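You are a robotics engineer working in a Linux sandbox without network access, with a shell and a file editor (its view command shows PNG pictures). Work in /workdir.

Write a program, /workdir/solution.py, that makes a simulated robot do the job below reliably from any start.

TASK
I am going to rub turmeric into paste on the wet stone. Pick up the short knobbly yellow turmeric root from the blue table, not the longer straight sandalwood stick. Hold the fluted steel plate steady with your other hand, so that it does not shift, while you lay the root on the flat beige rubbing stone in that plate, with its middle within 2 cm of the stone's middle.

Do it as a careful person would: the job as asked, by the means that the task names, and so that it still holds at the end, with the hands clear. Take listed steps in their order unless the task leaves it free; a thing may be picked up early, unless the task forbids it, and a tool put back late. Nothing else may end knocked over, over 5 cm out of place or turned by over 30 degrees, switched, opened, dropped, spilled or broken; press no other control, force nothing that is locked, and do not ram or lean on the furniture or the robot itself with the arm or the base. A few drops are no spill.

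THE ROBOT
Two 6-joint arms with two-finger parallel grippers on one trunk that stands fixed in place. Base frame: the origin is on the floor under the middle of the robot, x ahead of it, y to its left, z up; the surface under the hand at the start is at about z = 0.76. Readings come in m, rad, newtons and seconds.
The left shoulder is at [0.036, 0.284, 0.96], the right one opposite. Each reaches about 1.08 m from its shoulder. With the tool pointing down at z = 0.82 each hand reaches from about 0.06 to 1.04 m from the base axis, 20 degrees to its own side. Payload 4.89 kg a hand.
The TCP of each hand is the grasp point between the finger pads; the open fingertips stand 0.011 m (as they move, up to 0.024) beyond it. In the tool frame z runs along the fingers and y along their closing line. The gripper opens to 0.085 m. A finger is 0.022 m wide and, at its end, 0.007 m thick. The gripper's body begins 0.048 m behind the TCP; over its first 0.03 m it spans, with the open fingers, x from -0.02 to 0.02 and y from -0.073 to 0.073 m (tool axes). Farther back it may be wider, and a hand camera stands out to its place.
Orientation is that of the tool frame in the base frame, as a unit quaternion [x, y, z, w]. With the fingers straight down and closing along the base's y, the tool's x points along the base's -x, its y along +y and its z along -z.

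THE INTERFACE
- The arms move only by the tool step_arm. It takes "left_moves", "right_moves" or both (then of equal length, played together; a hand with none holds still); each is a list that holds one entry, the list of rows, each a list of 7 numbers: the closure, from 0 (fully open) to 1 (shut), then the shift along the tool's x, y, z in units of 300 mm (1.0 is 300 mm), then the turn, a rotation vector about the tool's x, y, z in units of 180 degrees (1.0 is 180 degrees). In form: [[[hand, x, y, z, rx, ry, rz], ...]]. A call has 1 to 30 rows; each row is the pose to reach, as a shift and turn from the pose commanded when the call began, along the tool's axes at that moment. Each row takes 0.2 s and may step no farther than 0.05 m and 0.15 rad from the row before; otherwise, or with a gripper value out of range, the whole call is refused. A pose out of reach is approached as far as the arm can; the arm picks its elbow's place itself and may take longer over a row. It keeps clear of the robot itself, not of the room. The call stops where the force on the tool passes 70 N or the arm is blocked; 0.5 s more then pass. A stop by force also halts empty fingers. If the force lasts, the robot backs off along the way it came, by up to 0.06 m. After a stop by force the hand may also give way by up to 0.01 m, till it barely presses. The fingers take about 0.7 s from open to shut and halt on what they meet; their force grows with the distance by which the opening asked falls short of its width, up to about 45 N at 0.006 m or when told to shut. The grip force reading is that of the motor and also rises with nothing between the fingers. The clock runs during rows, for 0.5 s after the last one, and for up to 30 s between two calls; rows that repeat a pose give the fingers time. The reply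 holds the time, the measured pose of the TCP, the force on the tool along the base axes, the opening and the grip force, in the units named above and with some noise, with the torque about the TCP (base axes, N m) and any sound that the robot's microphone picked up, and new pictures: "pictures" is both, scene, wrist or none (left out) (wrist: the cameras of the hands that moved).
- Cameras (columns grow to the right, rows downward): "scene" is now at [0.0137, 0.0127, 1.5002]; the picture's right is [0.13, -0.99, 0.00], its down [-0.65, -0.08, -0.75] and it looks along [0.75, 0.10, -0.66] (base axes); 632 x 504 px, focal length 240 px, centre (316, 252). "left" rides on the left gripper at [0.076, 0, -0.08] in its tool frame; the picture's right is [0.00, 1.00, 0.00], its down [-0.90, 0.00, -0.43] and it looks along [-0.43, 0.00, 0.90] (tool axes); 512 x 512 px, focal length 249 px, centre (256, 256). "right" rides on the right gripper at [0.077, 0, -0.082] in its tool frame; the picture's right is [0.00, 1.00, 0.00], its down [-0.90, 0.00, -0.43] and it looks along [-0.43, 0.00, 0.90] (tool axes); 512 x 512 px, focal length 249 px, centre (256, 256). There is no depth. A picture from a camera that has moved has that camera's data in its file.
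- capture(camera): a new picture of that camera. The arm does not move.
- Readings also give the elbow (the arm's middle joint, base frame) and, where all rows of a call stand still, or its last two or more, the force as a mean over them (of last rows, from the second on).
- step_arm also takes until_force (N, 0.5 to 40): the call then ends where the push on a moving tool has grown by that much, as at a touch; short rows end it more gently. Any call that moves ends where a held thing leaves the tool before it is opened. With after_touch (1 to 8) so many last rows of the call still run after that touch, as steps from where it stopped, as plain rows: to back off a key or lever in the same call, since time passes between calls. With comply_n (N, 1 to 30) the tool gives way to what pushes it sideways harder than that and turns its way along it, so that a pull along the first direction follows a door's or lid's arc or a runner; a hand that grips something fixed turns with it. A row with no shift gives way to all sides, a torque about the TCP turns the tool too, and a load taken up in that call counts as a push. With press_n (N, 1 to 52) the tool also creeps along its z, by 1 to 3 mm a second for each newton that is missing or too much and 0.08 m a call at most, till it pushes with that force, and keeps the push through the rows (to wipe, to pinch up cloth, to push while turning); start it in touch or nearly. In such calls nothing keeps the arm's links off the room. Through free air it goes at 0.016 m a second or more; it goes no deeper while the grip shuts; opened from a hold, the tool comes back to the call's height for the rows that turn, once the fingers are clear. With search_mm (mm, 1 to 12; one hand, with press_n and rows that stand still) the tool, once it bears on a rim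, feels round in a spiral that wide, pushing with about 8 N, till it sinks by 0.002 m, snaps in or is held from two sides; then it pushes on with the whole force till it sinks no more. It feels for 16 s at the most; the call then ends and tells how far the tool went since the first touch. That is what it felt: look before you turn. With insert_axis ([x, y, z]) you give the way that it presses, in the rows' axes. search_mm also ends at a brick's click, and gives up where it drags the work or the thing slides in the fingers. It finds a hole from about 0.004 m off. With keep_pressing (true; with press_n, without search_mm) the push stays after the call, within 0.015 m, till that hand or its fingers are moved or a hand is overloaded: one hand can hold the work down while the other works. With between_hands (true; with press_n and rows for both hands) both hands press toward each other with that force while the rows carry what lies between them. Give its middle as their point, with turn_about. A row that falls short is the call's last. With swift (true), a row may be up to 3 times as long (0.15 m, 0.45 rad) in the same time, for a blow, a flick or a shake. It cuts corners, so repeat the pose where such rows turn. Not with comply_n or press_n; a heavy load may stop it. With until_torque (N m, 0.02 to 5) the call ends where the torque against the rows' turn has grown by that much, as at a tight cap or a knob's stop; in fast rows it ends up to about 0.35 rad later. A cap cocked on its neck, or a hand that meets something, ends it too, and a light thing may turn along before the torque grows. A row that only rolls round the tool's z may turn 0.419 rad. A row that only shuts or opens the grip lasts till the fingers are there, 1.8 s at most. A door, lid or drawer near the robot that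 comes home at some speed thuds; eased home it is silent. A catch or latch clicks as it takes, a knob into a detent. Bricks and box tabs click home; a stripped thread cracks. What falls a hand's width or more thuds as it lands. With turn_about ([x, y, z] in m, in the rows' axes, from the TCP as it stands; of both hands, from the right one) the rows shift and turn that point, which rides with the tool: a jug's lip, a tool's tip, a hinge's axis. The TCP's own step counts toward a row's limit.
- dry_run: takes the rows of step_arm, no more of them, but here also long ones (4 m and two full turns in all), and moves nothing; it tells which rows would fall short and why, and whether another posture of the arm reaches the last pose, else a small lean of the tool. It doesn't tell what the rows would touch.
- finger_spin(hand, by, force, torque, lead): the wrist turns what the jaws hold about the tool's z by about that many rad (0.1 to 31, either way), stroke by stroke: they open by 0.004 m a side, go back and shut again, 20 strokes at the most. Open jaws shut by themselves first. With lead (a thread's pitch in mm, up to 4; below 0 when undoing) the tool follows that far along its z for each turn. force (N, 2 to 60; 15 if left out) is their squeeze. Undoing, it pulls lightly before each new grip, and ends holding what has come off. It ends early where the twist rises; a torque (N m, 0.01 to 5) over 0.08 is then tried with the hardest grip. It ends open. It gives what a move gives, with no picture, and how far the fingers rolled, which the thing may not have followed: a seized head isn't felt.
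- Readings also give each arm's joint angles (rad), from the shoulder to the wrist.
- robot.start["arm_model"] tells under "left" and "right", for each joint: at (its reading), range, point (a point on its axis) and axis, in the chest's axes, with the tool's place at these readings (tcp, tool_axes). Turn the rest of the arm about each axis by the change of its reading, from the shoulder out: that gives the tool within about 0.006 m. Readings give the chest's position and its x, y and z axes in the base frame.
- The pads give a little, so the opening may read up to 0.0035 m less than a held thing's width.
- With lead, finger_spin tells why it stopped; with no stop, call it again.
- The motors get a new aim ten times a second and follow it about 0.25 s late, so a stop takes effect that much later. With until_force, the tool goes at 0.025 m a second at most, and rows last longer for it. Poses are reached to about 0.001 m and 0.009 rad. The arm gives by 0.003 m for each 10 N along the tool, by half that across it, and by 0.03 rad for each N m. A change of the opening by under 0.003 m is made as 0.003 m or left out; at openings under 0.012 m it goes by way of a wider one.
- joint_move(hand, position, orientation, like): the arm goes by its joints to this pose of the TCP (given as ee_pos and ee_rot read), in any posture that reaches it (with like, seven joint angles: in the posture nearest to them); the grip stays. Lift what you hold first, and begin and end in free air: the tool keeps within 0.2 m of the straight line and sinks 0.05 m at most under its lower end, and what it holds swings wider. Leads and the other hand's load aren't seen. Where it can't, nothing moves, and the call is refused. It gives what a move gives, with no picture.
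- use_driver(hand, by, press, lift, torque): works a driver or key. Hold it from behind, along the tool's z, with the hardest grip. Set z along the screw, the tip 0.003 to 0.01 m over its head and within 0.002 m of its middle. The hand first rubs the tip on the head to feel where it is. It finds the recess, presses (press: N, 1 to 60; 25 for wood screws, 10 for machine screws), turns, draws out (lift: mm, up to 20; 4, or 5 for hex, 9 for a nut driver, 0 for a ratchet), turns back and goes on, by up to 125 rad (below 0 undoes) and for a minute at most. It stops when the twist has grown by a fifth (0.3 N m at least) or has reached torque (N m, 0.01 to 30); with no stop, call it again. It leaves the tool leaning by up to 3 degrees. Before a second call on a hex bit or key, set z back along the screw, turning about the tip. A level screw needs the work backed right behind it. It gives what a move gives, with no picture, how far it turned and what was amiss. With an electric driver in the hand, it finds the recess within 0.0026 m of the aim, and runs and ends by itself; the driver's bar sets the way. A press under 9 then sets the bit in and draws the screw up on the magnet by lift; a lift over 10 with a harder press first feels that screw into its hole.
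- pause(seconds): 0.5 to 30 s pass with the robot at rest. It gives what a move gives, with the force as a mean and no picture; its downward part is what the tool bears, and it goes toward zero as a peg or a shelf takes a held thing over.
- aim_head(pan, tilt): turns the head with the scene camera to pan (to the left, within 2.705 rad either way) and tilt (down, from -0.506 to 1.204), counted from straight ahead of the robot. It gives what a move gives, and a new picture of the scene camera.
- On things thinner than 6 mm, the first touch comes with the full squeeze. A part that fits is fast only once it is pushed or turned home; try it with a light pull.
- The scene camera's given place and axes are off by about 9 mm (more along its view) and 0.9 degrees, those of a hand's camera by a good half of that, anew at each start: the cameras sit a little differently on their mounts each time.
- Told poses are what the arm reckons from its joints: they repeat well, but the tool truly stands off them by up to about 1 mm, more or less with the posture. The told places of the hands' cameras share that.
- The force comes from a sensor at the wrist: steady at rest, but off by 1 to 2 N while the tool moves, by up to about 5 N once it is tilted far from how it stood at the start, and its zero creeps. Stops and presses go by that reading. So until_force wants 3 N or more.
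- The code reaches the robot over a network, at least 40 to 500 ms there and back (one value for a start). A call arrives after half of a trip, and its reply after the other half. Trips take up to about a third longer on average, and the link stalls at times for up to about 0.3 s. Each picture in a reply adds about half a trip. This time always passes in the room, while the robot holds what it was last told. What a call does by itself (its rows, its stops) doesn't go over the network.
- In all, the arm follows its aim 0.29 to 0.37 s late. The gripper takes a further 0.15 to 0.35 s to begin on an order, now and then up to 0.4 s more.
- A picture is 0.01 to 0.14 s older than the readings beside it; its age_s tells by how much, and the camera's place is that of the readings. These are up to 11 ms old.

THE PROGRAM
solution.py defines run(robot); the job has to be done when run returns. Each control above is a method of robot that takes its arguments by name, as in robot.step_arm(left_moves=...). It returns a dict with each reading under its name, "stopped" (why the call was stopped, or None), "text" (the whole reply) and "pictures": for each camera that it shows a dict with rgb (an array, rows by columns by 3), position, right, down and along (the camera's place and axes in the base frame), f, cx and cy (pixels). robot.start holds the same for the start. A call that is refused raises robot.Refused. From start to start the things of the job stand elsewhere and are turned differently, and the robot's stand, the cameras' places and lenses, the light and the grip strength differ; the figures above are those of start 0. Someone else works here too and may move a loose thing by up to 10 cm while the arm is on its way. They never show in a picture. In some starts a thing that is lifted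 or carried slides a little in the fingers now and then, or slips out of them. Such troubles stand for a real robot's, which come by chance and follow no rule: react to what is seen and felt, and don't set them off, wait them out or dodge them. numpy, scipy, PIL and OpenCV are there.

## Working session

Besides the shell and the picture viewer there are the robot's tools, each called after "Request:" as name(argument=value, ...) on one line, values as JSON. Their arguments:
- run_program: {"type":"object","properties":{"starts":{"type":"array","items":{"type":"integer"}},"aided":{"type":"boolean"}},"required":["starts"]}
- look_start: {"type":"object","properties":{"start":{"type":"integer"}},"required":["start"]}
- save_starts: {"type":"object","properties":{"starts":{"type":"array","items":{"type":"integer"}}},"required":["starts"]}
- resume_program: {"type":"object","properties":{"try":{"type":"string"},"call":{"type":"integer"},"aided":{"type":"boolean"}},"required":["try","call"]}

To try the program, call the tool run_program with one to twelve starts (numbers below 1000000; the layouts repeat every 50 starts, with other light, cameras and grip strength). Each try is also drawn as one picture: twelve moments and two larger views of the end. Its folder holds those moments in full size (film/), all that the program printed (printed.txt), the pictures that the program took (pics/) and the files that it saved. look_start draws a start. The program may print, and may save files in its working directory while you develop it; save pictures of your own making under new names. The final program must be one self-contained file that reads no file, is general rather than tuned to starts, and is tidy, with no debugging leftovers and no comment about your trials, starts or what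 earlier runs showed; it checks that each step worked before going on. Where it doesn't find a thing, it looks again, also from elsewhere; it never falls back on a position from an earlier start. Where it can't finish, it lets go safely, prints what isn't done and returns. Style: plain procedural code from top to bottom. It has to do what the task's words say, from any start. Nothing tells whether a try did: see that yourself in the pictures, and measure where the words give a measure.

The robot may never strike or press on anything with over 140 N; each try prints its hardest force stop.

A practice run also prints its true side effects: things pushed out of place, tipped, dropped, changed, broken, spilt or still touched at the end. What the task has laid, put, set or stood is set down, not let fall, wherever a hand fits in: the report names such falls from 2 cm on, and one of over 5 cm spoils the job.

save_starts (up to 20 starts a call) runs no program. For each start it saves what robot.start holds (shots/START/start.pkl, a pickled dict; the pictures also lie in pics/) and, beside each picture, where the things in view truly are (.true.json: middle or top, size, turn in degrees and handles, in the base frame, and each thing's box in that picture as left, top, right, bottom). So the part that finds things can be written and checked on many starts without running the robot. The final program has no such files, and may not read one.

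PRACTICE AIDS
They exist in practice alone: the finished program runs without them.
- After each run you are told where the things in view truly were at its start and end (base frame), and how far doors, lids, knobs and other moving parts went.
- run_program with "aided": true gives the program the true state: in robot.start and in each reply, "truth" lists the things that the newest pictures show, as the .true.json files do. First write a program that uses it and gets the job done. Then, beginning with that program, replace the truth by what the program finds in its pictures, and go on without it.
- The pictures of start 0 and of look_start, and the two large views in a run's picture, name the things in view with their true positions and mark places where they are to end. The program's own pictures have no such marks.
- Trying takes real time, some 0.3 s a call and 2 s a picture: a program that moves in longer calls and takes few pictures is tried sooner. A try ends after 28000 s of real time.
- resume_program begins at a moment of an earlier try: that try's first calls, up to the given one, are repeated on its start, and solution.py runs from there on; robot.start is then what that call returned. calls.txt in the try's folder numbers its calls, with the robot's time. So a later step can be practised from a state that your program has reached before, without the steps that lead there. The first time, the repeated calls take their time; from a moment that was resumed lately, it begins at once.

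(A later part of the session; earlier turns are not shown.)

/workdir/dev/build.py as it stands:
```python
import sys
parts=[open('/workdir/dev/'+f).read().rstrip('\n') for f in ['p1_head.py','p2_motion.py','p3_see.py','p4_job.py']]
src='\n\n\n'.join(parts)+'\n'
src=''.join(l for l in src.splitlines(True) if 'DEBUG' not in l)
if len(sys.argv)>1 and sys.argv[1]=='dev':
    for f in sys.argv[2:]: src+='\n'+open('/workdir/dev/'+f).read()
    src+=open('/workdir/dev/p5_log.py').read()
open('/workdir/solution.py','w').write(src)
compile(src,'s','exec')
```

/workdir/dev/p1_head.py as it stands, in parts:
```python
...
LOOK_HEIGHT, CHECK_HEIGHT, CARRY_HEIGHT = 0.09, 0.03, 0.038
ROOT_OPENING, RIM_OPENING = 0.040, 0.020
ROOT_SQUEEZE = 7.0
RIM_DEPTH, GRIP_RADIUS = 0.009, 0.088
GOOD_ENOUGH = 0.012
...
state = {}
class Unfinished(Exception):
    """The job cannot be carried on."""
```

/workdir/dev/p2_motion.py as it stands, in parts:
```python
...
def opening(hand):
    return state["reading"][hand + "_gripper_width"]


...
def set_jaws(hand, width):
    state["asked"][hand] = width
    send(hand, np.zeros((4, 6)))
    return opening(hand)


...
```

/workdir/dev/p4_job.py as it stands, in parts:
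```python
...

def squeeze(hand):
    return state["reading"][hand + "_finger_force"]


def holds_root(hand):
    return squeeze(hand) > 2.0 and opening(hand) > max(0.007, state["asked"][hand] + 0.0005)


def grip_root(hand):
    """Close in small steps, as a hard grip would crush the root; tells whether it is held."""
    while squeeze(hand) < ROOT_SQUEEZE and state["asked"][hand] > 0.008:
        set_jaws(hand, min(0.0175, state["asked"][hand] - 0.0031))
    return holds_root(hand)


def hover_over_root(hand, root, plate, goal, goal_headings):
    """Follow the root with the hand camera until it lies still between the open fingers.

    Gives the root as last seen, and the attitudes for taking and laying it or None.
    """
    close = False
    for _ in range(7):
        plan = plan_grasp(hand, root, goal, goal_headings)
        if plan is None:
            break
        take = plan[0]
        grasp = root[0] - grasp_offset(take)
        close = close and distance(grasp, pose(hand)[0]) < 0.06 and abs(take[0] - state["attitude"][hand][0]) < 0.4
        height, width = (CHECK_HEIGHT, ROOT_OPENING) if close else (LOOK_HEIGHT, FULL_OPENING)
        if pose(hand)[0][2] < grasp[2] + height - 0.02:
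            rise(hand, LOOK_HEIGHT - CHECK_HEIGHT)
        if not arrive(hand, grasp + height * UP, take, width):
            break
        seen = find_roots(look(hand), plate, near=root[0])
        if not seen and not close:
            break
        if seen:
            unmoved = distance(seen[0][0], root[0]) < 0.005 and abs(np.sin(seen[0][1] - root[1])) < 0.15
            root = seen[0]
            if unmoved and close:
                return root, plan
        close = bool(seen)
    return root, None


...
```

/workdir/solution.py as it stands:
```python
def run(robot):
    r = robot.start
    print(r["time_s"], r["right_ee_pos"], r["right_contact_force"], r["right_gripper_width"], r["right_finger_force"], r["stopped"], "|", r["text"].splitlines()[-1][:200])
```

View /workdir/viz/b39.png

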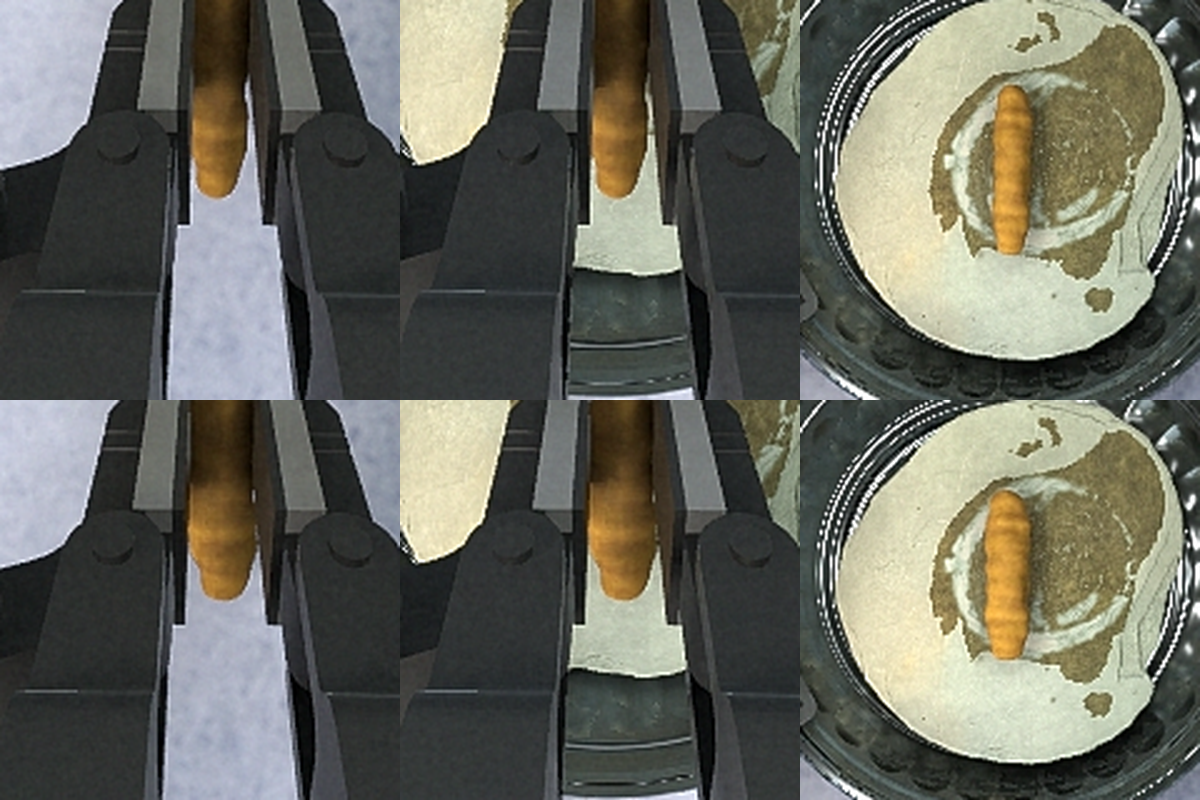

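```bash
cd /workdir && python - <<'E'
import glob,re,numpy as np
free=[];pin=[];first=[]
for f in sorted(glob.glob('runs/0[12][0-9]*/log.txt')):
    if f<'runs/012': continue
    cur=[]
    for l in open(f):
        g=re.search(r' w (\S+) (\S+)',l)
        if not g: continue
        w,F=float(g[1])*1000,float(g[2])
        if w>16.5: free.append(F)
        if 'set_jaws<grip_root<pick_up' in l: cur.append((w,F))
        elif cur:
            if len(cur)>=3 and cur[2][0]>12: first.append((cur[0][0]-17.5,cur[1][0]-14.4,cur[1][1],cur[2][0]-11.3,cur[2][1]))
            cur=[]
a=np.array(first); print('free force max',max(free),len(free))
print(len(a),'[free offset, pinch@14.4, F@14.4, pinch@11.3, F@11.3]\nmin',a.min(0).round(1),'\nmax',a.max(0).round(1))
print(a[np.argsort(a[:,4])[:6]].round(1)); print(a[np.argsort(a[:,3])[:4]].round(1))
E
grep -E "grip_root|carry|set_down|look .* (plate_far|stone|held)" runs/013_start117/log.txt | cut -c1-150 | head -20
```

```text
free force max 0.8 1434
66 [free offset, pinch@14.4, F@14.4, pinch@11.3, F@11.3]
min [-0.4 -0.5  0.   1.9  4.1] 
max [ 0.7  0.5  1.2  2.8 12.9]
[[ 0.2  0.1  0.1  2.6  4.1]
 [-0.3 -0.1  0.   2.7  4.4]
 [-0.2  0.   0.   2.6  4.5]
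 [ 0.   0.5  0.   2.6  4.8]
 [ 0.5  0.   0.7  2.6  4.8]
 [ 0.1  0.3  0.   2.8  5.2]]
[[-0.2 -0.5  0.   1.9  8.1]
 [ 0.   0.5  0.1  2.2 10.5]
 [-0.3  0.1  0.3  2.2 10.5]
 [ 0.2  0.   0.   2.2 10.1]]
16 29.5 right set_jaws<grip_root<pick_up [0.6594, 0.0948, 0.7886] F [0.8, -1.0, 0.0] w 0.0182 0.0 
17 31.1 right set_jaws<grip_root<pick_up [0.6594, 0.0948, 0.7886] F [0.6, -0.9, 0.2] w 0.0145 0.6 
18 33.2 right set_jaws<grip_root<pick_up [0.6594, 0.0948, 0.7886] F [0.7, -0.7, 0.1] w 0.0135 6.3 
20 38.4 right carry<lay_on_stone<w [0.7778, -0.2216, 0.8266] F [-1.1, -0.1, 0.2] w 0.0135 6.6 
22   look left plate_far ('turmer', [0.78, -0.219, 0.804], -150.0, 6) ('fluted', [0.925, -0.101, 0.771], -90.0, 0)
28 56.0 right carry<locate_stone<lay_on_stone [0.8216, -0.1629, 0.8256] F [-0.7, -1.1, 0.4] w 0.0132 5.1 
29   look right stone ('turmer', [0.823, -0.161, 0.802], -147.0, 20) ('fluted', [0.925, -0.102, 0.771], -90.0, 0)
30 59.2 right carry<lay_on_stone<w [0.923, -0.1095, 0.8269] F [-0.5, -1.1, 0.8] w 0.0132 5.1 
31   look right held ('turmer', [0.925, -0.107, 0.803], -148.0, 19) ('fluted', [0.925, -0.102, 0.771], -90.0, 0)
32 61.2 right set_down<lay_on_stone<w [0.921, -0.1092, 0.81] F [-0.9, -0.9, 0.5] w 0.0132 5.0 
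33 63.3 right set_jaws<set_down<lay_on_stone [0.921, -0.1092, 0.8099] F [-1.0, -1.1, 0.3] w 0.0403 0.1 
34 64.7 right rise<set_down<lay_on_stone [0.9211, -0.109, 0.8502] F [-0.4, -0.8, 0.4] w 0.0403 0.0 
49 96.4 right set_jaws<grip_root<pick_up [0.9236, -0.1131, 0.8042] F [-0.3, -1.1, 0.2] w 0.0182 0.1 
50 98.0 right set_jaws<grip_root<pick_up [0.9236, -0.1131, 0.8042] F [-0.7, -1.3, 0.6] w 0.0145 0.7 
51 100.1 right set_jaws<grip_root<pick_up [0.9237, -0.1131, 0.8042] F [-0.6, -1.1, 0.2] w 0.0135 7.0 
53 103.8 right carry<lay_on_stone<w [0.7763, -0.2216, 0.8271] F [-1.1, -0.4, 0.5] w 0.0135 6.2 
55   look left plate_far ('turmer', [0.778, -0.22, 0.805], -150.0, 0) ('fluted', [0.926, -0.102, 0.771], -91.0, 0)
61 120.2 right carry<locate_stone<lay_on_stone [0.8213, -0.1629, 0.8264] F [-0.9, -0.7, 1.0] w 0.0135 6.6 
62   look right stone ('turmer', [0.823, -0.162, 0.804], -150.0, 0) ('fluted', [0.926, -0.103, 0.771], -91.0, 0)
63 122.6 right carry<lay_on_stone<w [0.9233, -0.1097, 0.8269] F [-0.5, -1.3, 0.5] w 0.0135 7.0 
```

```bash
cd /workdir && python - <<'E'
p='dev/p4_job.py'; s=open(p).read()
a=s.index('def squeeze'); b=s.index('def hover_over_root')
s=s[:a]+'''def holds_root(hand, pinch=0.0005):
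    """Whether the fingers bear on something that keeps them this far from the opening asked."""
    kept_open = opening(hand) > max(0.007, state["asked"][hand] + pinch)
    return kept_open and state["reading"][hand + "_finger_force"] > 1.5


def grip_root(hand):
    """Close in small steps only until the fingers bear, as more would dent the root; tells whether it is held."""
    while not holds_root(hand, ROOT_PINCH) and state["asked"][hand] > 0.009:
        set_jaws(hand, min(0.0175, state["asked"][hand] - 0.0031))
    return holds_root(hand)


'''+s[b:]
open(p,'w').write(s)
p='dev/p1_head.py'; s=open(p).read()
s=s.replace('ROOT_OPENING, RIM_OPENING = 0.040, 0.020\nROOT_SQUEEZE = 7.0\n','ROOT_OPENING, ROOT_PINCH, RIM_OPENING = 0.040, 0.0012, 0.020\n')
open(p,'w').write(s)
open('dev/sweep.py','w').write('''
def grip_root(hand):
    out = []
    for w in (11.3, 10.5, 9.7, 9.0, 8.2, 7.4, 6.5, 5.0):
        set_jaws(hand, 0.0175); o = set_jaws(hand, w / 1000)
        out.append((w, round(o * 1000, 1), state["reading"][hand + "_finger_force"]))
        if o < 0.012: break
    print(out); set_jaws(hand, 0.04)
    raise Unfinished("sweep")
''')
E
grep -n "ROOT_PINCH\|ROOT_SQUEEZE\|squeeze(" dev/p[1-5]_*.py | grep -v _old | grep -v _v2; python dev/build.py dev sweep.py
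```

```text
dev/p1_head.py:38:ROOT_OPENING, ROOT_PINCH, RIM_OPENING = 0.040, 0.0012, 0.020
dev/p4_job.py:42:    while not holds_root(hand, ROOT_PINCH) and state["asked"][hand] > 0.009:
```

Request:
run_program(starts=[39,57,117,34,23], aided=true)

```text
start 39: the program ran to its end; ended at 70 s after 37 calls; force stops 0; side effects: none; picture: runs/028_start39/film.png
truly, at the start (base frame, m): turmeric root middle [0.775, 0.204, 0.767], turned -90.0 degrees; fluted steel plate middle [0.975, -0.151, 0.771], turned -90.0 degrees; rubbing stone top [0.968, -0.159, 0.775], turned -90.0 degrees; almond middle [0.9, 0.211, 0.764], turned 30.0 degrees; hand mirror middle [0.94, 0.45, 0.766], turned -82.0 degrees; nutmeg middle [0.97, 0.27, 0.769], turned -70.0 degrees; almond middle [0.948, 0.141, 0.768], turned 80.0 degrees; wide steel bowl middle [0.945, 0.125, 0.776], turned -90.0 degrees; almond middle [0.895, 0.064, 0.764], turned -50.0 degrees; left table drawer middle [0.777, 0.165, 0.645], slid to 0.0 (shut 0.0, open 0.3)
truly, at the end (base frame, m): turmeric root middle [0.775, 0.204, 0.767], turned -91.0 degrees; fluted steel plate middle [0.975, -0.151, 0.771], turned -90.0 degrees; rubbing stone top [0.968, -0.159, 0.775], turned -90.0 degrees; right table drawer middle [0.777, -0.465, 0.645], slid to 0.0 (shut 0.0, open 0.3)
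truly, parts that move: left table drawer slides from 0 (shut) to 300 (open) mm: 0 at the start, 0 to 0 on the way, 0 at the end; right table drawer slides from 0 (shut) to 300 (open) mm: 0 at the start, 0 to 0 on the way, 0 at the end
[(11.3, 13.7, 11.1), (10.5, 13.7, 10.5), (9.7, 13.7, 15.6), (9.0, 13.2, 18.0), (8.2, 12.7, 19.8), (7.4, 12.7, 18.8), (6.5, 12.0, 19.0), (5.0, 12.0, 22.5)]
Not done: the root is not laid on the stone; sweep
calls 37 time 70.2

start 57: the program ran to its end; ended at 77 s after 37 calls; force stops 0; side effects: none; picture: runs/028_start57/film.png
truly, at the start (base frame, m): turmeric root middle [0.728, -0.025, 0.767], turned -90.0 degrees; fluted steel plate middle [1.025, -0.051, 0.771], turned -90.0 degrees; rubbing stone top [1.018, -0.059, 0.775], turned -90.0 degrees; right table drawer middle [0.827, -0.365, 0.645], slid to 0.0 (shut 0.0, open 0.3); small steel bowl middle [0.995, -0.305, 0.775], turned -90.0 degrees; face-pack spatula middle [0.995, -0.386, 0.764], turned 7.0 degrees
truly, at the end (base frame, m): turmeric root middle [0.727, -0.025, 0.767], turned -90.0 degrees; fluted steel plate middle [1.025, -0.051, 0.771], turned -90.0 degrees; rubbing stone top [1.018, -0.059, 0.775], turned -90.0 degrees
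truly, parts that move: right table drawer slides from 0 (shut) to 300 (open) mm: 0 at the start, 0 to 0 on the way, 0 at the end; left table drawer slides from 0 (shut) to 300 (open) mm: 0 at the start, 0 to 0 on the way, 0 at the end
[(11.3, 14.0, 4.1), (10.5, 14.0, 6.0), (9.7, 13.5, 9.2), (9.0, 13.5, 10.2), (8.2, 13.5, 10.3), (7.4, 13.5, 12.8), (6.5, 13.5, 12.4), (5.0, 13.5, 14.6)]
Not done: the root is not laid on the stone; sweep
calls 37 time 77.1

start 117: the program ran to its end; ended at 76 s after 37 calls; force stops 0; side effects: none; picture: runs/028_start117/film.png
truly, at the start (base frame, m): turmeric root middle [0.659, 0.098, 0.767], turned -90.0 degrees; fluted steel plate middle [0.925, -0.101, 0.771], turned -90.0 degrees; rubbing stone top [0.918, -0.109, 0.775], turned -90.0 degrees; almond middle [0.85, 0.261, 0.764], turned 30.0 degrees; almond middle [0.845, 0.114, 0.764], turned -50.0 degrees; almond middle [0.88, 0.178, 0.768], turned 105.0 degrees; wide steel bowl middle [0.895, 0.175, 0.776], turned -90.0 degrees; almond middle [0.898, 0.191, 0.768], turned 80.0 degrees; almond middle [0.895, 0.161, 0.768], turned -70.0 degrees; almond middle [0.915, 0.174, 0.768], turned -85.0 degrees; left table drawer middle [0.727, 0.215, 0.645], slid to 0.0 (shut 0.0, open 0.3); nutmeg middle [0.92, 0.32, 0.769], turned -70.0 degrees; sandalwood stick middle [0.99, 0.265, 0.768], turned 10.0 degrees; hand mirror middle [0.89, 0.5, 0.766], turned -82.0 degrees; rubbing stone middle [0.925, -0.108, 0.769], turned -90.0 degrees; right table drawer middle [0.727, -0.415, 0.645], slid to 0.0 (shut 0.0, open 0.3)
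truly, at the end (base frame, m): turmeric root middle [0.659, 0.098, 0.767], turned -90.0 degrees; fluted steel plate middle [0.925, -0.101, 0.771], turned -90.0 degrees; rubbing stone top [0.918, -0.109, 0.775], turned -90.0 degrees; right table drawer middle [0.727, -0.415, 0.645], slid to 0.0 (shut 0.0, open 0.3); hand mirror middle [0.89, 0.5, 0.766], turned -82.0 degrees; face-pack spatula middle [0.895, -0.436, 0.764], turned 7.0 degrees; lid middle [0.95, -0.57, 0.8], turned -90.0 degrees; teaspoon middle [0.905, -0.485, 0.767], turned -4.0 degrees; small steel bowl middle [0.895, -0.355, 0.775], turned -90.0 degrees
truly, parts that move: left table drawer slides from 0 (shut) to 300 (open) mm: 0 at the start, 0 to 0 on the way, 0 at the end; right table drawer slides from 0 (shut) to 300 (open) mm: 0 at the start, 0 to 0 on the way, 0 at the end
[(11.3, 13.9, 5.4), (10.5, 13.5, 6.7), (9.7, 13.5, 9.7), (9.0, 13.5, 13.1), (8.2, 13.5, 12.8), (7.4, 13.5, 14.2), (6.5, 12.5, 13.6), (5.0, 11.9, 22.7)]
Not done: the root is not laid on the stone; sweep
calls 37 time 75.9

start 34: the program ran to its end; ended at 74 s after 37 calls; force stops 0; side effects: none; picture: runs/028_start34/film.png
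truly, at the start (base frame, m): turmeric root middle [0.746, 0.095, 0.767], turned -90.0 degrees; fluted steel plate middle [0.975, -0.151, 0.771], turned -90.0 degrees; rubbing stone top [0.968, -0.159, 0.775], turned -90.0 degrees
truly, at the end (base frame, m): turmeric root middle [0.746, 0.095, 0.767], turned -90.0 degrees; fluted steel plate middle [0.975, -0.151, 0.771], turned -90.0 degrees; rubbing stone top [0.968, -0.159, 0.775], turned -90.0 degrees; right table drawer middle [0.777, -0.465, 0.645], slid to 0.0 (shut 0.0, open 0.3)
truly, parts that move: left table drawer slides from 0 (shut) to 300 (open) mm: 0 at the start, 0 to 0 on the way, 0 at the end; right table drawer slides from 0 (shut) to 300 (open) mm: 0 at the start, 0 to 0 on the way, 0 at the end
[(11.3, 14.0, 7.8), (10.5, 13.7, 10.2), (9.7, 13.7, 16.8), (9.0, 13.7, 17.8), (8.2, 13.1, 21.6), (7.4, 13.1, 20.0), (6.5, 12.8, 21.9), (5.0, 12.8, 23.5)]
Not done: the root is not laid on the stone; sweep
calls 37 time 74.0

start 23: the program ran to its end; ended at 66 s after 35 calls; force stops 0; side effects: none; picture: runs/028_start23/film.png
truly, at the start (base frame, m): turmeric root middle [0.726, 0.205, 0.767], turned -90.0 degrees; fluted steel plate middle [0.975, -0.101, 0.771], turned -90.0 degrees; rubbing stone top [0.968, -0.109, 0.775], turned -90.0 degrees
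truly, at the end (base frame, m): turmeric root middle [0.727, 0.205, 0.767], turned -91.0 degrees; fluted steel plate middle [0.975, -0.101, 0.771], turned -90.0 degrees; rubbing stone top [0.968, -0.109, 0.775], turned -90.0 degrees; right table drawer middle [0.777, -0.415, 0.645], slid to 0.0 (shut 0.0, open 0.3)
truly, parts that move: left table drawer slides from 0 (shut) to 300 (open) mm: 0 at the start, 0 to 0 on the way, 0 at the end; right table drawer slides from 0 (shut) to 300 (open) mm: 0 at the start, 0 to 0 on the way, 0 at the end
[(11.3, 13.9, 5.4), (10.5, 13.6, 7.7), (9.7, 13.6, 12.5), (9.0, 13.6, 13.3), (8.2, 13.6, 13.6), (7.4, 13.6, 17.1), (6.5, 11.9, 13.6)]
Not done: the root is not laid on the stone; sweep
calls 35 time 65.5
```

```bash
cd /workdir && python dev/build.py dev
```

```text
(no output)
```

Request:
run_program(starts=[57,117,23,39,257,61,208,262], aided=true)

```text
start 57: the program ran to its end; ended at 91 s after 45 calls; force stops 0; side effects: none; picture: runs/029_start57/film.png
truly, at the start (base frame, m): turmeric root middle [0.728, -0.025, 0.767], turned -90.0 degrees; fluted steel plate middle [1.025, -0.051, 0.771], turned -90.0 degrees; rubbing stone top [1.018, -0.059, 0.775], turned -90.0 degrees; right table drawer middle [0.827, -0.365, 0.645], slid to 0.0 (shut 0.0, open 0.3); small steel bowl middle [0.995, -0.305, 0.775], turned -90.0 degrees; face-pack spatula middle [0.995, -0.386, 0.764], turned 7.0 degrees
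truly, at the end (base frame, m): turmeric root middle [1.022, -0.057, 0.782], turned -147.0 degrees; fluted steel plate middle [1.024, -0.052, 0.771], turned -91.0 degrees; rubbing stone top [1.016, -0.059, 0.775], turned -91.0 degrees
truly, parts that move: right table drawer slides from 0 (shut) to 300 (open) mm: 0 at the start, 0 to 0 on the way, 0 at the end; left table drawer slides from 0 (shut) to 300 (open) mm: 0 at the start, 0 to 0 on the way, 0 at the end; dial turns from 0 (shut) to 355 (open) degrees: 0 at the start, 0 to 0 on the way, 0 at the end
The root lies 0 mm from the stone's middle.
Done: the turmeric root lies on the stone.
calls 45 time 90.4

start 117: the program ran to its end; ended at 84 s after 45 calls; force stops 0; side effects: none; picture: runs/029_start117/film.png
truly, at the start (base frame, m): turmeric root middle [0.659, 0.098, 0.767], turned -90.0 degrees; fluted steel plate middle [0.925, -0.101, 0.771], turned -90.0 degrees; rubbing stone top [0.918, -0.109, 0.775], turned -90.0 degrees; almond middle [0.85, 0.261, 0.764], turned 30.0 degrees; almond middle [0.845, 0.114, 0.764], turned -50.0 degrees; almond middle [0.88, 0.178, 0.768], turned 105.0 degrees; wide steel bowl middle [0.895, 0.175, 0.776], turned -90.0 degrees; almond middle [0.898, 0.191, 0.768], turned 80.0 degrees; almond middle [0.895, 0.161, 0.768], turned -70.0 degrees; almond middle [0.915, 0.174, 0.768], turned -85.0 degrees; left table drawer middle [0.727, 0.215, 0.645], slid to 0.0 (shut 0.0, open 0.3); nutmeg middle [0.92, 0.32, 0.769], turned -70.0 degrees; sandalwood stick middle [0.99, 0.265, 0.768], turned 10.0 degrees; hand mirror middle [0.89, 0.5, 0.766], turned -82.0 degrees; rubbing stone middle [0.925, -0.108, 0.769], turned -90.0 degrees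; right table drawer middle [0.727, -0.415, 0.645], slid to 0.0 (shut 0.0, open 0.3)
truly, at the end (base frame, m): turmeric root middle [0.923, -0.107, 0.782], turned -148.0 degrees; fluted steel plate middle [0.924, -0.101, 0.771], turned -91.0 degrees; rubbing stone top [0.917, -0.109, 0.775], turned -91.0 degrees; right table drawer middle [0.727, -0.415, 0.645], slid to 0.0 (shut 0.0, open 0.3); hand mirror middle [0.89, 0.5, 0.766], turned -82.0 degrees; face-pack spatula middle [0.895, -0.436, 0.764], turned 7.0 degrees; lid middle [0.95, -0.57, 0.8], turned -90.0 degrees; teaspoon middle [0.905, -0.485, 0.767], turned -4.0 degrees; small steel bowl middle [0.895, -0.355, 0.775], turned -90.0 degrees
truly, parts that move: left table drawer slides from 0 (shut) to 300 (open) mm: 0 at the start, 0 to 0 on the way, 0 at the end; right table drawer slides from 0 (shut) to 300 (open) mm: 0 at the start, 0 to 0 on the way, 0 at the end; dial turns from 0 (shut) to 355 (open) degrees: 0 at the start, 0 to 0 on the way, 0 at the end
The root lies 1 mm from the stone's middle.
Done: the turmeric root lies on the stone.
calls 45 time 84.2

start 23: the program ran to its end; ended at 80 s after 45 calls; force stops 0; side effects: none; picture: runs/029_start23/film.png
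truly, at the start (base frame, m): turmeric root middle [0.726, 0.205, 0.767], turned -90.0 degrees; fluted steel plate middle [0.975, -0.101, 0.771], turned -90.0 degrees; rubbing stone top [0.968, -0.109, 0.775], turned -90.0 degrees
truly, at the end (base frame, m): turmeric root middle [0.973, -0.106, 0.782], turned -150.0 degrees; fluted steel plate middle [0.975, -0.102, 0.771], turned -90.0 degrees; rubbing stone top [0.968, -0.109, 0.775], turned -90.0 degrees; right table drawer middle [0.777, -0.415, 0.645], slid to 0.0 (shut 0.0, open 0.3)
truly, parts that move: left table drawer slides from 0 (shut) to 300 (open) mm: 0 at the start, 0 to 0 on the way, 0 at the end; right table drawer slides from 0 (shut) to 300 (open) mm: 0 at the start, 0 to 0 on the way, 0 at the end; dial turns from 0 (shut) to 355 (open) degrees: 0 at the start, 0 to 0 on the way, 0 at the end
The root lies 1 mm from the stone's middle.
Done: the turmeric root lies on the stone.
calls 45 time 80.4

start 39: the program ran to its end; ended at 80 s after 45 calls; force stops 0; side effects: none; picture: runs/029_start39/film.png
truly, at the start (base frame, m): turmeric root middle [0.775, 0.204, 0.767], turned -90.0 degrees; fluted steel plate middle [0.975, -0.151, 0.771], turned -90.0 degrees; rubbing stone top [0.968, -0.159, 0.775], turned -90.0 degrees; almond middle [0.9, 0.211, 0.764], turned 30.0 degrees; hand mirror middle [0.94, 0.45, 0.766], turned -82.0 degrees; nutmeg middle [0.97, 0.27, 0.769], turned -70.0 degrees; almond middle [0.948, 0.141, 0.768], turned 80.0 degrees; wide steel bowl middle [0.945, 0.125, 0.776], turned -90.0 degrees; almond middle [0.895, 0.064, 0.764], turned -50.0 degrees; left table drawer middle [0.777, 0.165, 0.645], slid to 0.0 (shut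 0.0, open 0.3)
truly, at the end (base frame, m): fluted steel plate middle [0.976, -0.152, 0.771], turned -90.0 degrees; rubbing stone top [0.969, -0.159, 0.775], turned -90.0 degrees; right table drawer middle [0.777, -0.465, 0.645], slid to 0.0 (shut 0.0, open 0.3)
truly, parts that move: left table drawer slides from 0 (shut) to 300 (open) mm: 0 at the start, 0 to 0 on the way, 0 at the end; right table drawer slides from 0 (shut) to 300 (open) mm: 0 at the start, 0 to 0 on the way, 0 at the end; dial turns from 0 (shut) to 355 (open) degrees: 0 at the start, 0 to 0 on the way, 0 at the end
The root lies 1 mm from the stone's middle.
Done: the turmeric root lies on the stone.
calls 45 time 79.8

start 257: the program ran to its end; ended at 75 s after 45 calls; force stops 0; side effects: none; picture: runs/029_start257/film.png
truly, at the start (base frame, m): turmeric root middle [0.728, -0.025, 0.767], turned -90.0 degrees; fluted steel plate middle [1.025, -0.051, 0.771], turned -90.0 degrees; rubbing stone top [1.018, -0.059, 0.775], turned -90.0 degrees; small steel bowl middle [0.995, -0.305, 0.775], turned -90.0 degrees; right table drawer middle [0.827, -0.365, 0.645], slid to 0.0 (shut 0.0, open 0.3); face-pack spatula middle [0.995, -0.386, 0.764], turned 7.0 degrees
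truly, at the end (base frame, m): fluted steel plate middle [1.024, -0.05, 0.771], turned -90.0 degrees; rubbing stone top [1.017, -0.058, 0.775], turned -90.0 degrees
truly, parts that move: right table drawer slides from 0 (shut) to 300 (open) mm: 0 at the start, 0 to 0 on the way, 0 at the end; left table drawer slides from 0 (shut) to 300 (open) mm: 0 at the start, 0 to 0 on the way, 0 at the end; dial turns from 0 (shut) to 355 (open) degrees: 0 at the start, 0 to 0 on the way, 0 at the end
The root lies 1 mm from the stone's middle.
Done: the turmeric root lies on the stone.
calls 45 time 75.0

start 61: the program ran to its end; ended at 90 s after 46 calls; force stops 0; side effects: none; picture: runs/029_start61/film.png
truly, at the start (base frame, m): turmeric root middle [0.739, 0.318, 0.767], turned -90.0 degrees; fluted steel plate middle [0.975, -0.101, 0.771], turned -90.0 degrees; rubbing stone top [0.968, -0.109, 0.775], turned -90.0 degrees; almond middle [0.9, 0.261, 0.764], turned 30.0 degrees; almond middle [0.93, 0.178, 0.768], turned 105.0 degrees; nutmeg middle [0.97, 0.32, 0.769], turned -70.0 degrees; almond middle [0.948, 0.191, 0.768], turned 80.0 degrees; wide steel bowl middle [0.945, 0.175, 0.776], turned -90.0 degrees; hand mirror middle [0.94, 0.5, 0.766], turned -82.0 degrees; almond middle [0.945, 0.161, 0.768], turned -70.0 degrees; left table drawer middle [0.777, 0.215, 0.645], slid to 0.0 (shut 0.0, open 0.3); almond middle [0.965, 0.174, 0.768], turned -85.0 degrees
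truly, at the end (base frame, m): turmeric root middle [0.973, -0.107, 0.782], turned -149.0 degrees; fluted steel plate middle [0.974, -0.101, 0.771], turned -91.0 degrees; rubbing stone top [0.966, -0.109, 0.775], turned -91.0 degrees; right table drawer middle [0.777, -0.415, 0.645], slid to 0.0 (shut 0.0, open 0.3)
truly, parts that move: left table drawer slides from 0 (shut) to 300 (open) mm: 0 at the start, 0 to 0 on the way, 0 at the end; right table drawer slides from 0 (shut) to 300 (open) mm: 0 at the start, 0 to 0 on the way, 0 at the end; dial turns from 0 (shut) to 355 (open) degrees: 0 at the start, 0 to 0 on the way, 0 at the end
The root lies 1 mm from the stone's middle.
Done: the turmeric root lies on the stone.
calls 46 time 90.2

start 208: the program ran to its end; ended at 90 s after 46 calls; force stops 0; side effects: none; picture: runs/029_start208/film.png
truly, at the start (base frame, m): turmeric root middle [0.672, 0.263, 0.767], turned -90.0 degrees; fluted steel plate middle [0.925, -0.101, 0.771], turned -90.0 degrees; rubbing stone top [0.918, -0.109, 0.775], turned -90.0 degrees; almond middle [0.85, 0.261, 0.764], turned 30.0 degrees; left table drawer middle [0.727, 0.215, 0.645], slid to 0.0 (shut 0.0, open 0.3); almond middle [0.845, 0.114, 0.764], turned -50.0 degrees; almond middle [0.88, 0.178, 0.768], turned 105.0 degrees; wide steel bowl middle [0.895, 0.175, 0.776], turned -90.0 degrees; almond middle [0.898, 0.191, 0.768], turned 80.0 degrees; almond middle [0.895, 0.161, 0.768], turned -70.0 degrees
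truly, at the end (base frame, m): turmeric root middle [0.924, -0.107, 0.782], turned -149.0 degrees; fluted steel plate middle [0.925, -0.102, 0.771], turned -90.0 degrees; rubbing stone top [0.918, -0.109, 0.775], turned -90.0 degrees; right table drawer middle [0.727, -0.415, 0.645], slid to 0.0 (shut 0.0, open 0.3); hand mirror middle [0.89, 0.5, 0.766], turned -82.0 degrees; face-pack spatula middle [0.895, -0.436, 0.764], turned 7.0 degrees; lid middle [0.95, -0.57, 0.8], turned -90.0 degrees; teaspoon middle [0.905, -0.485, 0.767], turned -4.0 degrees; small steel bowl middle [0.895, -0.355, 0.775], turned -90.0 degrees
truly, parts that move: left table drawer slides from 0 (shut) to 300 (open) mm: 0 at the start, 0 to 0 on the way, 0 at the end; right table drawer slides from 0 (shut) to 300 (open) mm: 0 at the start, 0 to 0 on the way, 0 at the end; dial turns from 0 (shut) to 355 (open) degrees: 0 at the start, 0 to 0 on the way, 0 at the end
The root lies 1 mm from the stone's middle.
Done: the turmeric root lies on the stone.
calls 46 time 89.4

start 262: the program ran to its end; ended at 87 s after 45 calls; force stops 0; side effects: none; picture: runs/029_start262/film.png
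truly, at the start (base frame, m): turmeric root middle [0.702, -0.104, 0.767], turned -90.0 degrees; fluted steel plate middle [0.975, -0.101, 0.771], turned -90.0 degrees; rubbing stone top [0.968, -0.109, 0.775], turned -90.0 degrees; almond middle [0.895, 0.114, 0.764], turned -50.0 degrees; left table drawer middle [0.777, 0.215, 0.645], slid to 0.0 (shut 0.0, open 0.3); almond middle [0.9, 0.261, 0.764], turned 30.0 degrees; right table drawer middle [0.777, -0.415, 0.645], slid to 0.0 (shut 0.0, open 0.3); small steel bowl middle [0.945, -0.355, 0.775], turned -90.0 degrees
truly, at the end (base frame, m): turmeric root middle [0.973, -0.107, 0.782], turned -149.0 degrees; fluted steel plate middle [0.974, -0.101, 0.771], turned -90.0 degrees; rubbing stone top [0.967, -0.108, 0.775], turned -90.0 degrees; right table drawer middle [0.777, -0.415, 0.645], slid to 0.0 (shut 0.0, open 0.3)
truly, parts that move: left table drawer slides from 0 (shut) to 300 (open) mm: 0 at the start, 0 to 0 on the way, 0 at the end; right table drawer slides from 0 (shut) to 300 (open) mm: 0 at the start, 0 to 0 on the way, 0 at the end; dial turns from 0 (shut) to 355 (open) degrees: 0 at the start, 0 to 0 on the way, 0 at the end
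The root lies 1 mm from the stone's middle.
Done: the turmeric root lies on the stone.
calls 45 time 86.8
```

```bash
cd /workdir && cat > dev/ev11.py <<'E'
import glob,re,sys
for f in sorted(glob.glob(sys.argv[1]+'/log.txt')):
    L=open(f).read().splitlines()
    grip=[re.search(r' w (\S+) (\S+)',l).groups() for l in L if re.search(r'(rise<pick_up|carry<|feel_down<set_down)',l) and ' w ' in l]
    tilt=[re.search(r"'turmer', \[.*?, (\S+)\], \S+ (\S+?)\)",l).groups() for l in L if re.search(r'look \w+ (plate_far|stone|held|laid)',l)]
    print(f[5:-8],'steps',sum('set_jaws<grip_root' in l for l in L),'F',[g[1] for g in grip[1:]],'w',grip[-1][0],'z,tilt',tilt)
E
python dev/ev11.py 'runs/029*'
```

```text
029_start117 steps 3 F ['6.8', '6.8', '6.4', '6.4', '6.2'] w 0.0135 z,tilt [('0.802', '4'), ('0.803', '4'), ('0.804', '4'), ('0.782', '0')]
029_start208 steps 3 F ['6.8', '6.4', '6.7', '5.9', '6.4', '6.5'] w 0.014 z,tilt [('0.804', '7'), ('0.804', '7'), ('0.805', '7'), ('0.782', '0')]
029_start23 steps 3 F ['7.6', '6.1', '6.6', '6.8', '6.7'] w 0.0136 z,tilt [('0.807', '8'), ('0.806', '8'), ('0.806', '8'), ('0.782', '0')]
029_start257 steps 3 F ['5.3', '5.5', '6.3', '6.0', '5.4'] w 0.0136 z,tilt [('0.804', '0'), ('0.804', '5'), ('0.803', '5'), ('0.782', '0')]
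029_start262 steps 3 F ['5.3', '5.4', '4.7', '5.3', '5.2'] w 0.0136 z,tilt [('0.804', '0'), ('0.805', '1'), ('0.805', '1'), ('0.782', '0')]
029_start39 steps 3 F ['10.8', '10.5', '10.6', '10.6', '10.7'] w 0.0137 z,tilt [('0.802', '0'), ('0.805', '0'), ('0.805', '0'), ('0.782', '0')]
029_start57 steps 3 F ['4.2', '4.7', '4.8', '4.5', '4.0'] w 0.014 z,tilt [('0.805', '0'), ('0.805', '1'), ('0.805', '1'), ('0.782', '0')]
029_start61 steps 3 F ['6.2', '5.2', '5.0', '5.1', '5.3', '5.5'] w 0.0141 z,tilt [('0.804', '9'), ('0.803', '9'), ('0.805', '9'), ('0.782', '0')]
```

```bash
cd /workdir && python dev/build.py && diff dev/solution_v3.py solution.py; grep -nE "DEBUG|truth|open\(|pickle" solution.py; python - <<'E'
import ast,re
src=open('/workdir/solution.py').read(); t=ast.parse(src)
names=[n.name for n in t.body if isinstance(n,(ast.FunctionDef,ast.ClassDef))]
for n in t.body:
    if isinstance(n,ast.Assign):
        names+=[x.id for x in ast.walk(n.targets[0]) if isinstance(x,ast.Name)]
print('unused:',[n for n in names if len(re.findall(r'\b'+n+r'\b',src))<2], 'longest line',max(map(len,src.splitlines())))
E
cp solution.py dev/solution_v4.py; md5sum solution.py
```

```text
38,39c38
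< ROOT_OPENING, RIM_OPENING = 0.040, 0.020
< ROOT_SQUEEZE = 7.0
---
> ROOT_OPENING, ROOT_PINCH, RIM_OPENING = 0.040, 0.0012, 0.020
482,487c481,484
< def squeeze(hand):
<     return state["reading"][hand + "_finger_force"]
< 
< 
< def holds_root(hand):
<     return squeeze(hand) > 2.0 and opening(hand) > max(0.007, state["asked"][hand] + 0.0005)
---
> def holds_root(hand, pinch=0.0005):
>     """Whether the fingers bear on something that keeps them this far from the opening asked."""
>     kept_open = opening(hand) > max(0.007, state["asked"][hand] + pinch)
>     return kept_open and state["reading"][hand + "_finger_force"] > 1.5
491,492c488,489
<     """Close in small steps, as a hard grip would crush the root; tells whether it is held."""
<     while squeeze(hand) < ROOT_SQUEEZE and state["asked"][hand] > 0.008:
---
>     """Close in small steps only until the fingers bear, as more would dent the root; tells whether it is held."""
>     while not holds_root(hand, ROOT_PINCH) and state["asked"][hand] > 0.009:
unused: ['run'] longest line 116
f60ac4a97dfeaa247b244996988d8eb7  solution.py
```

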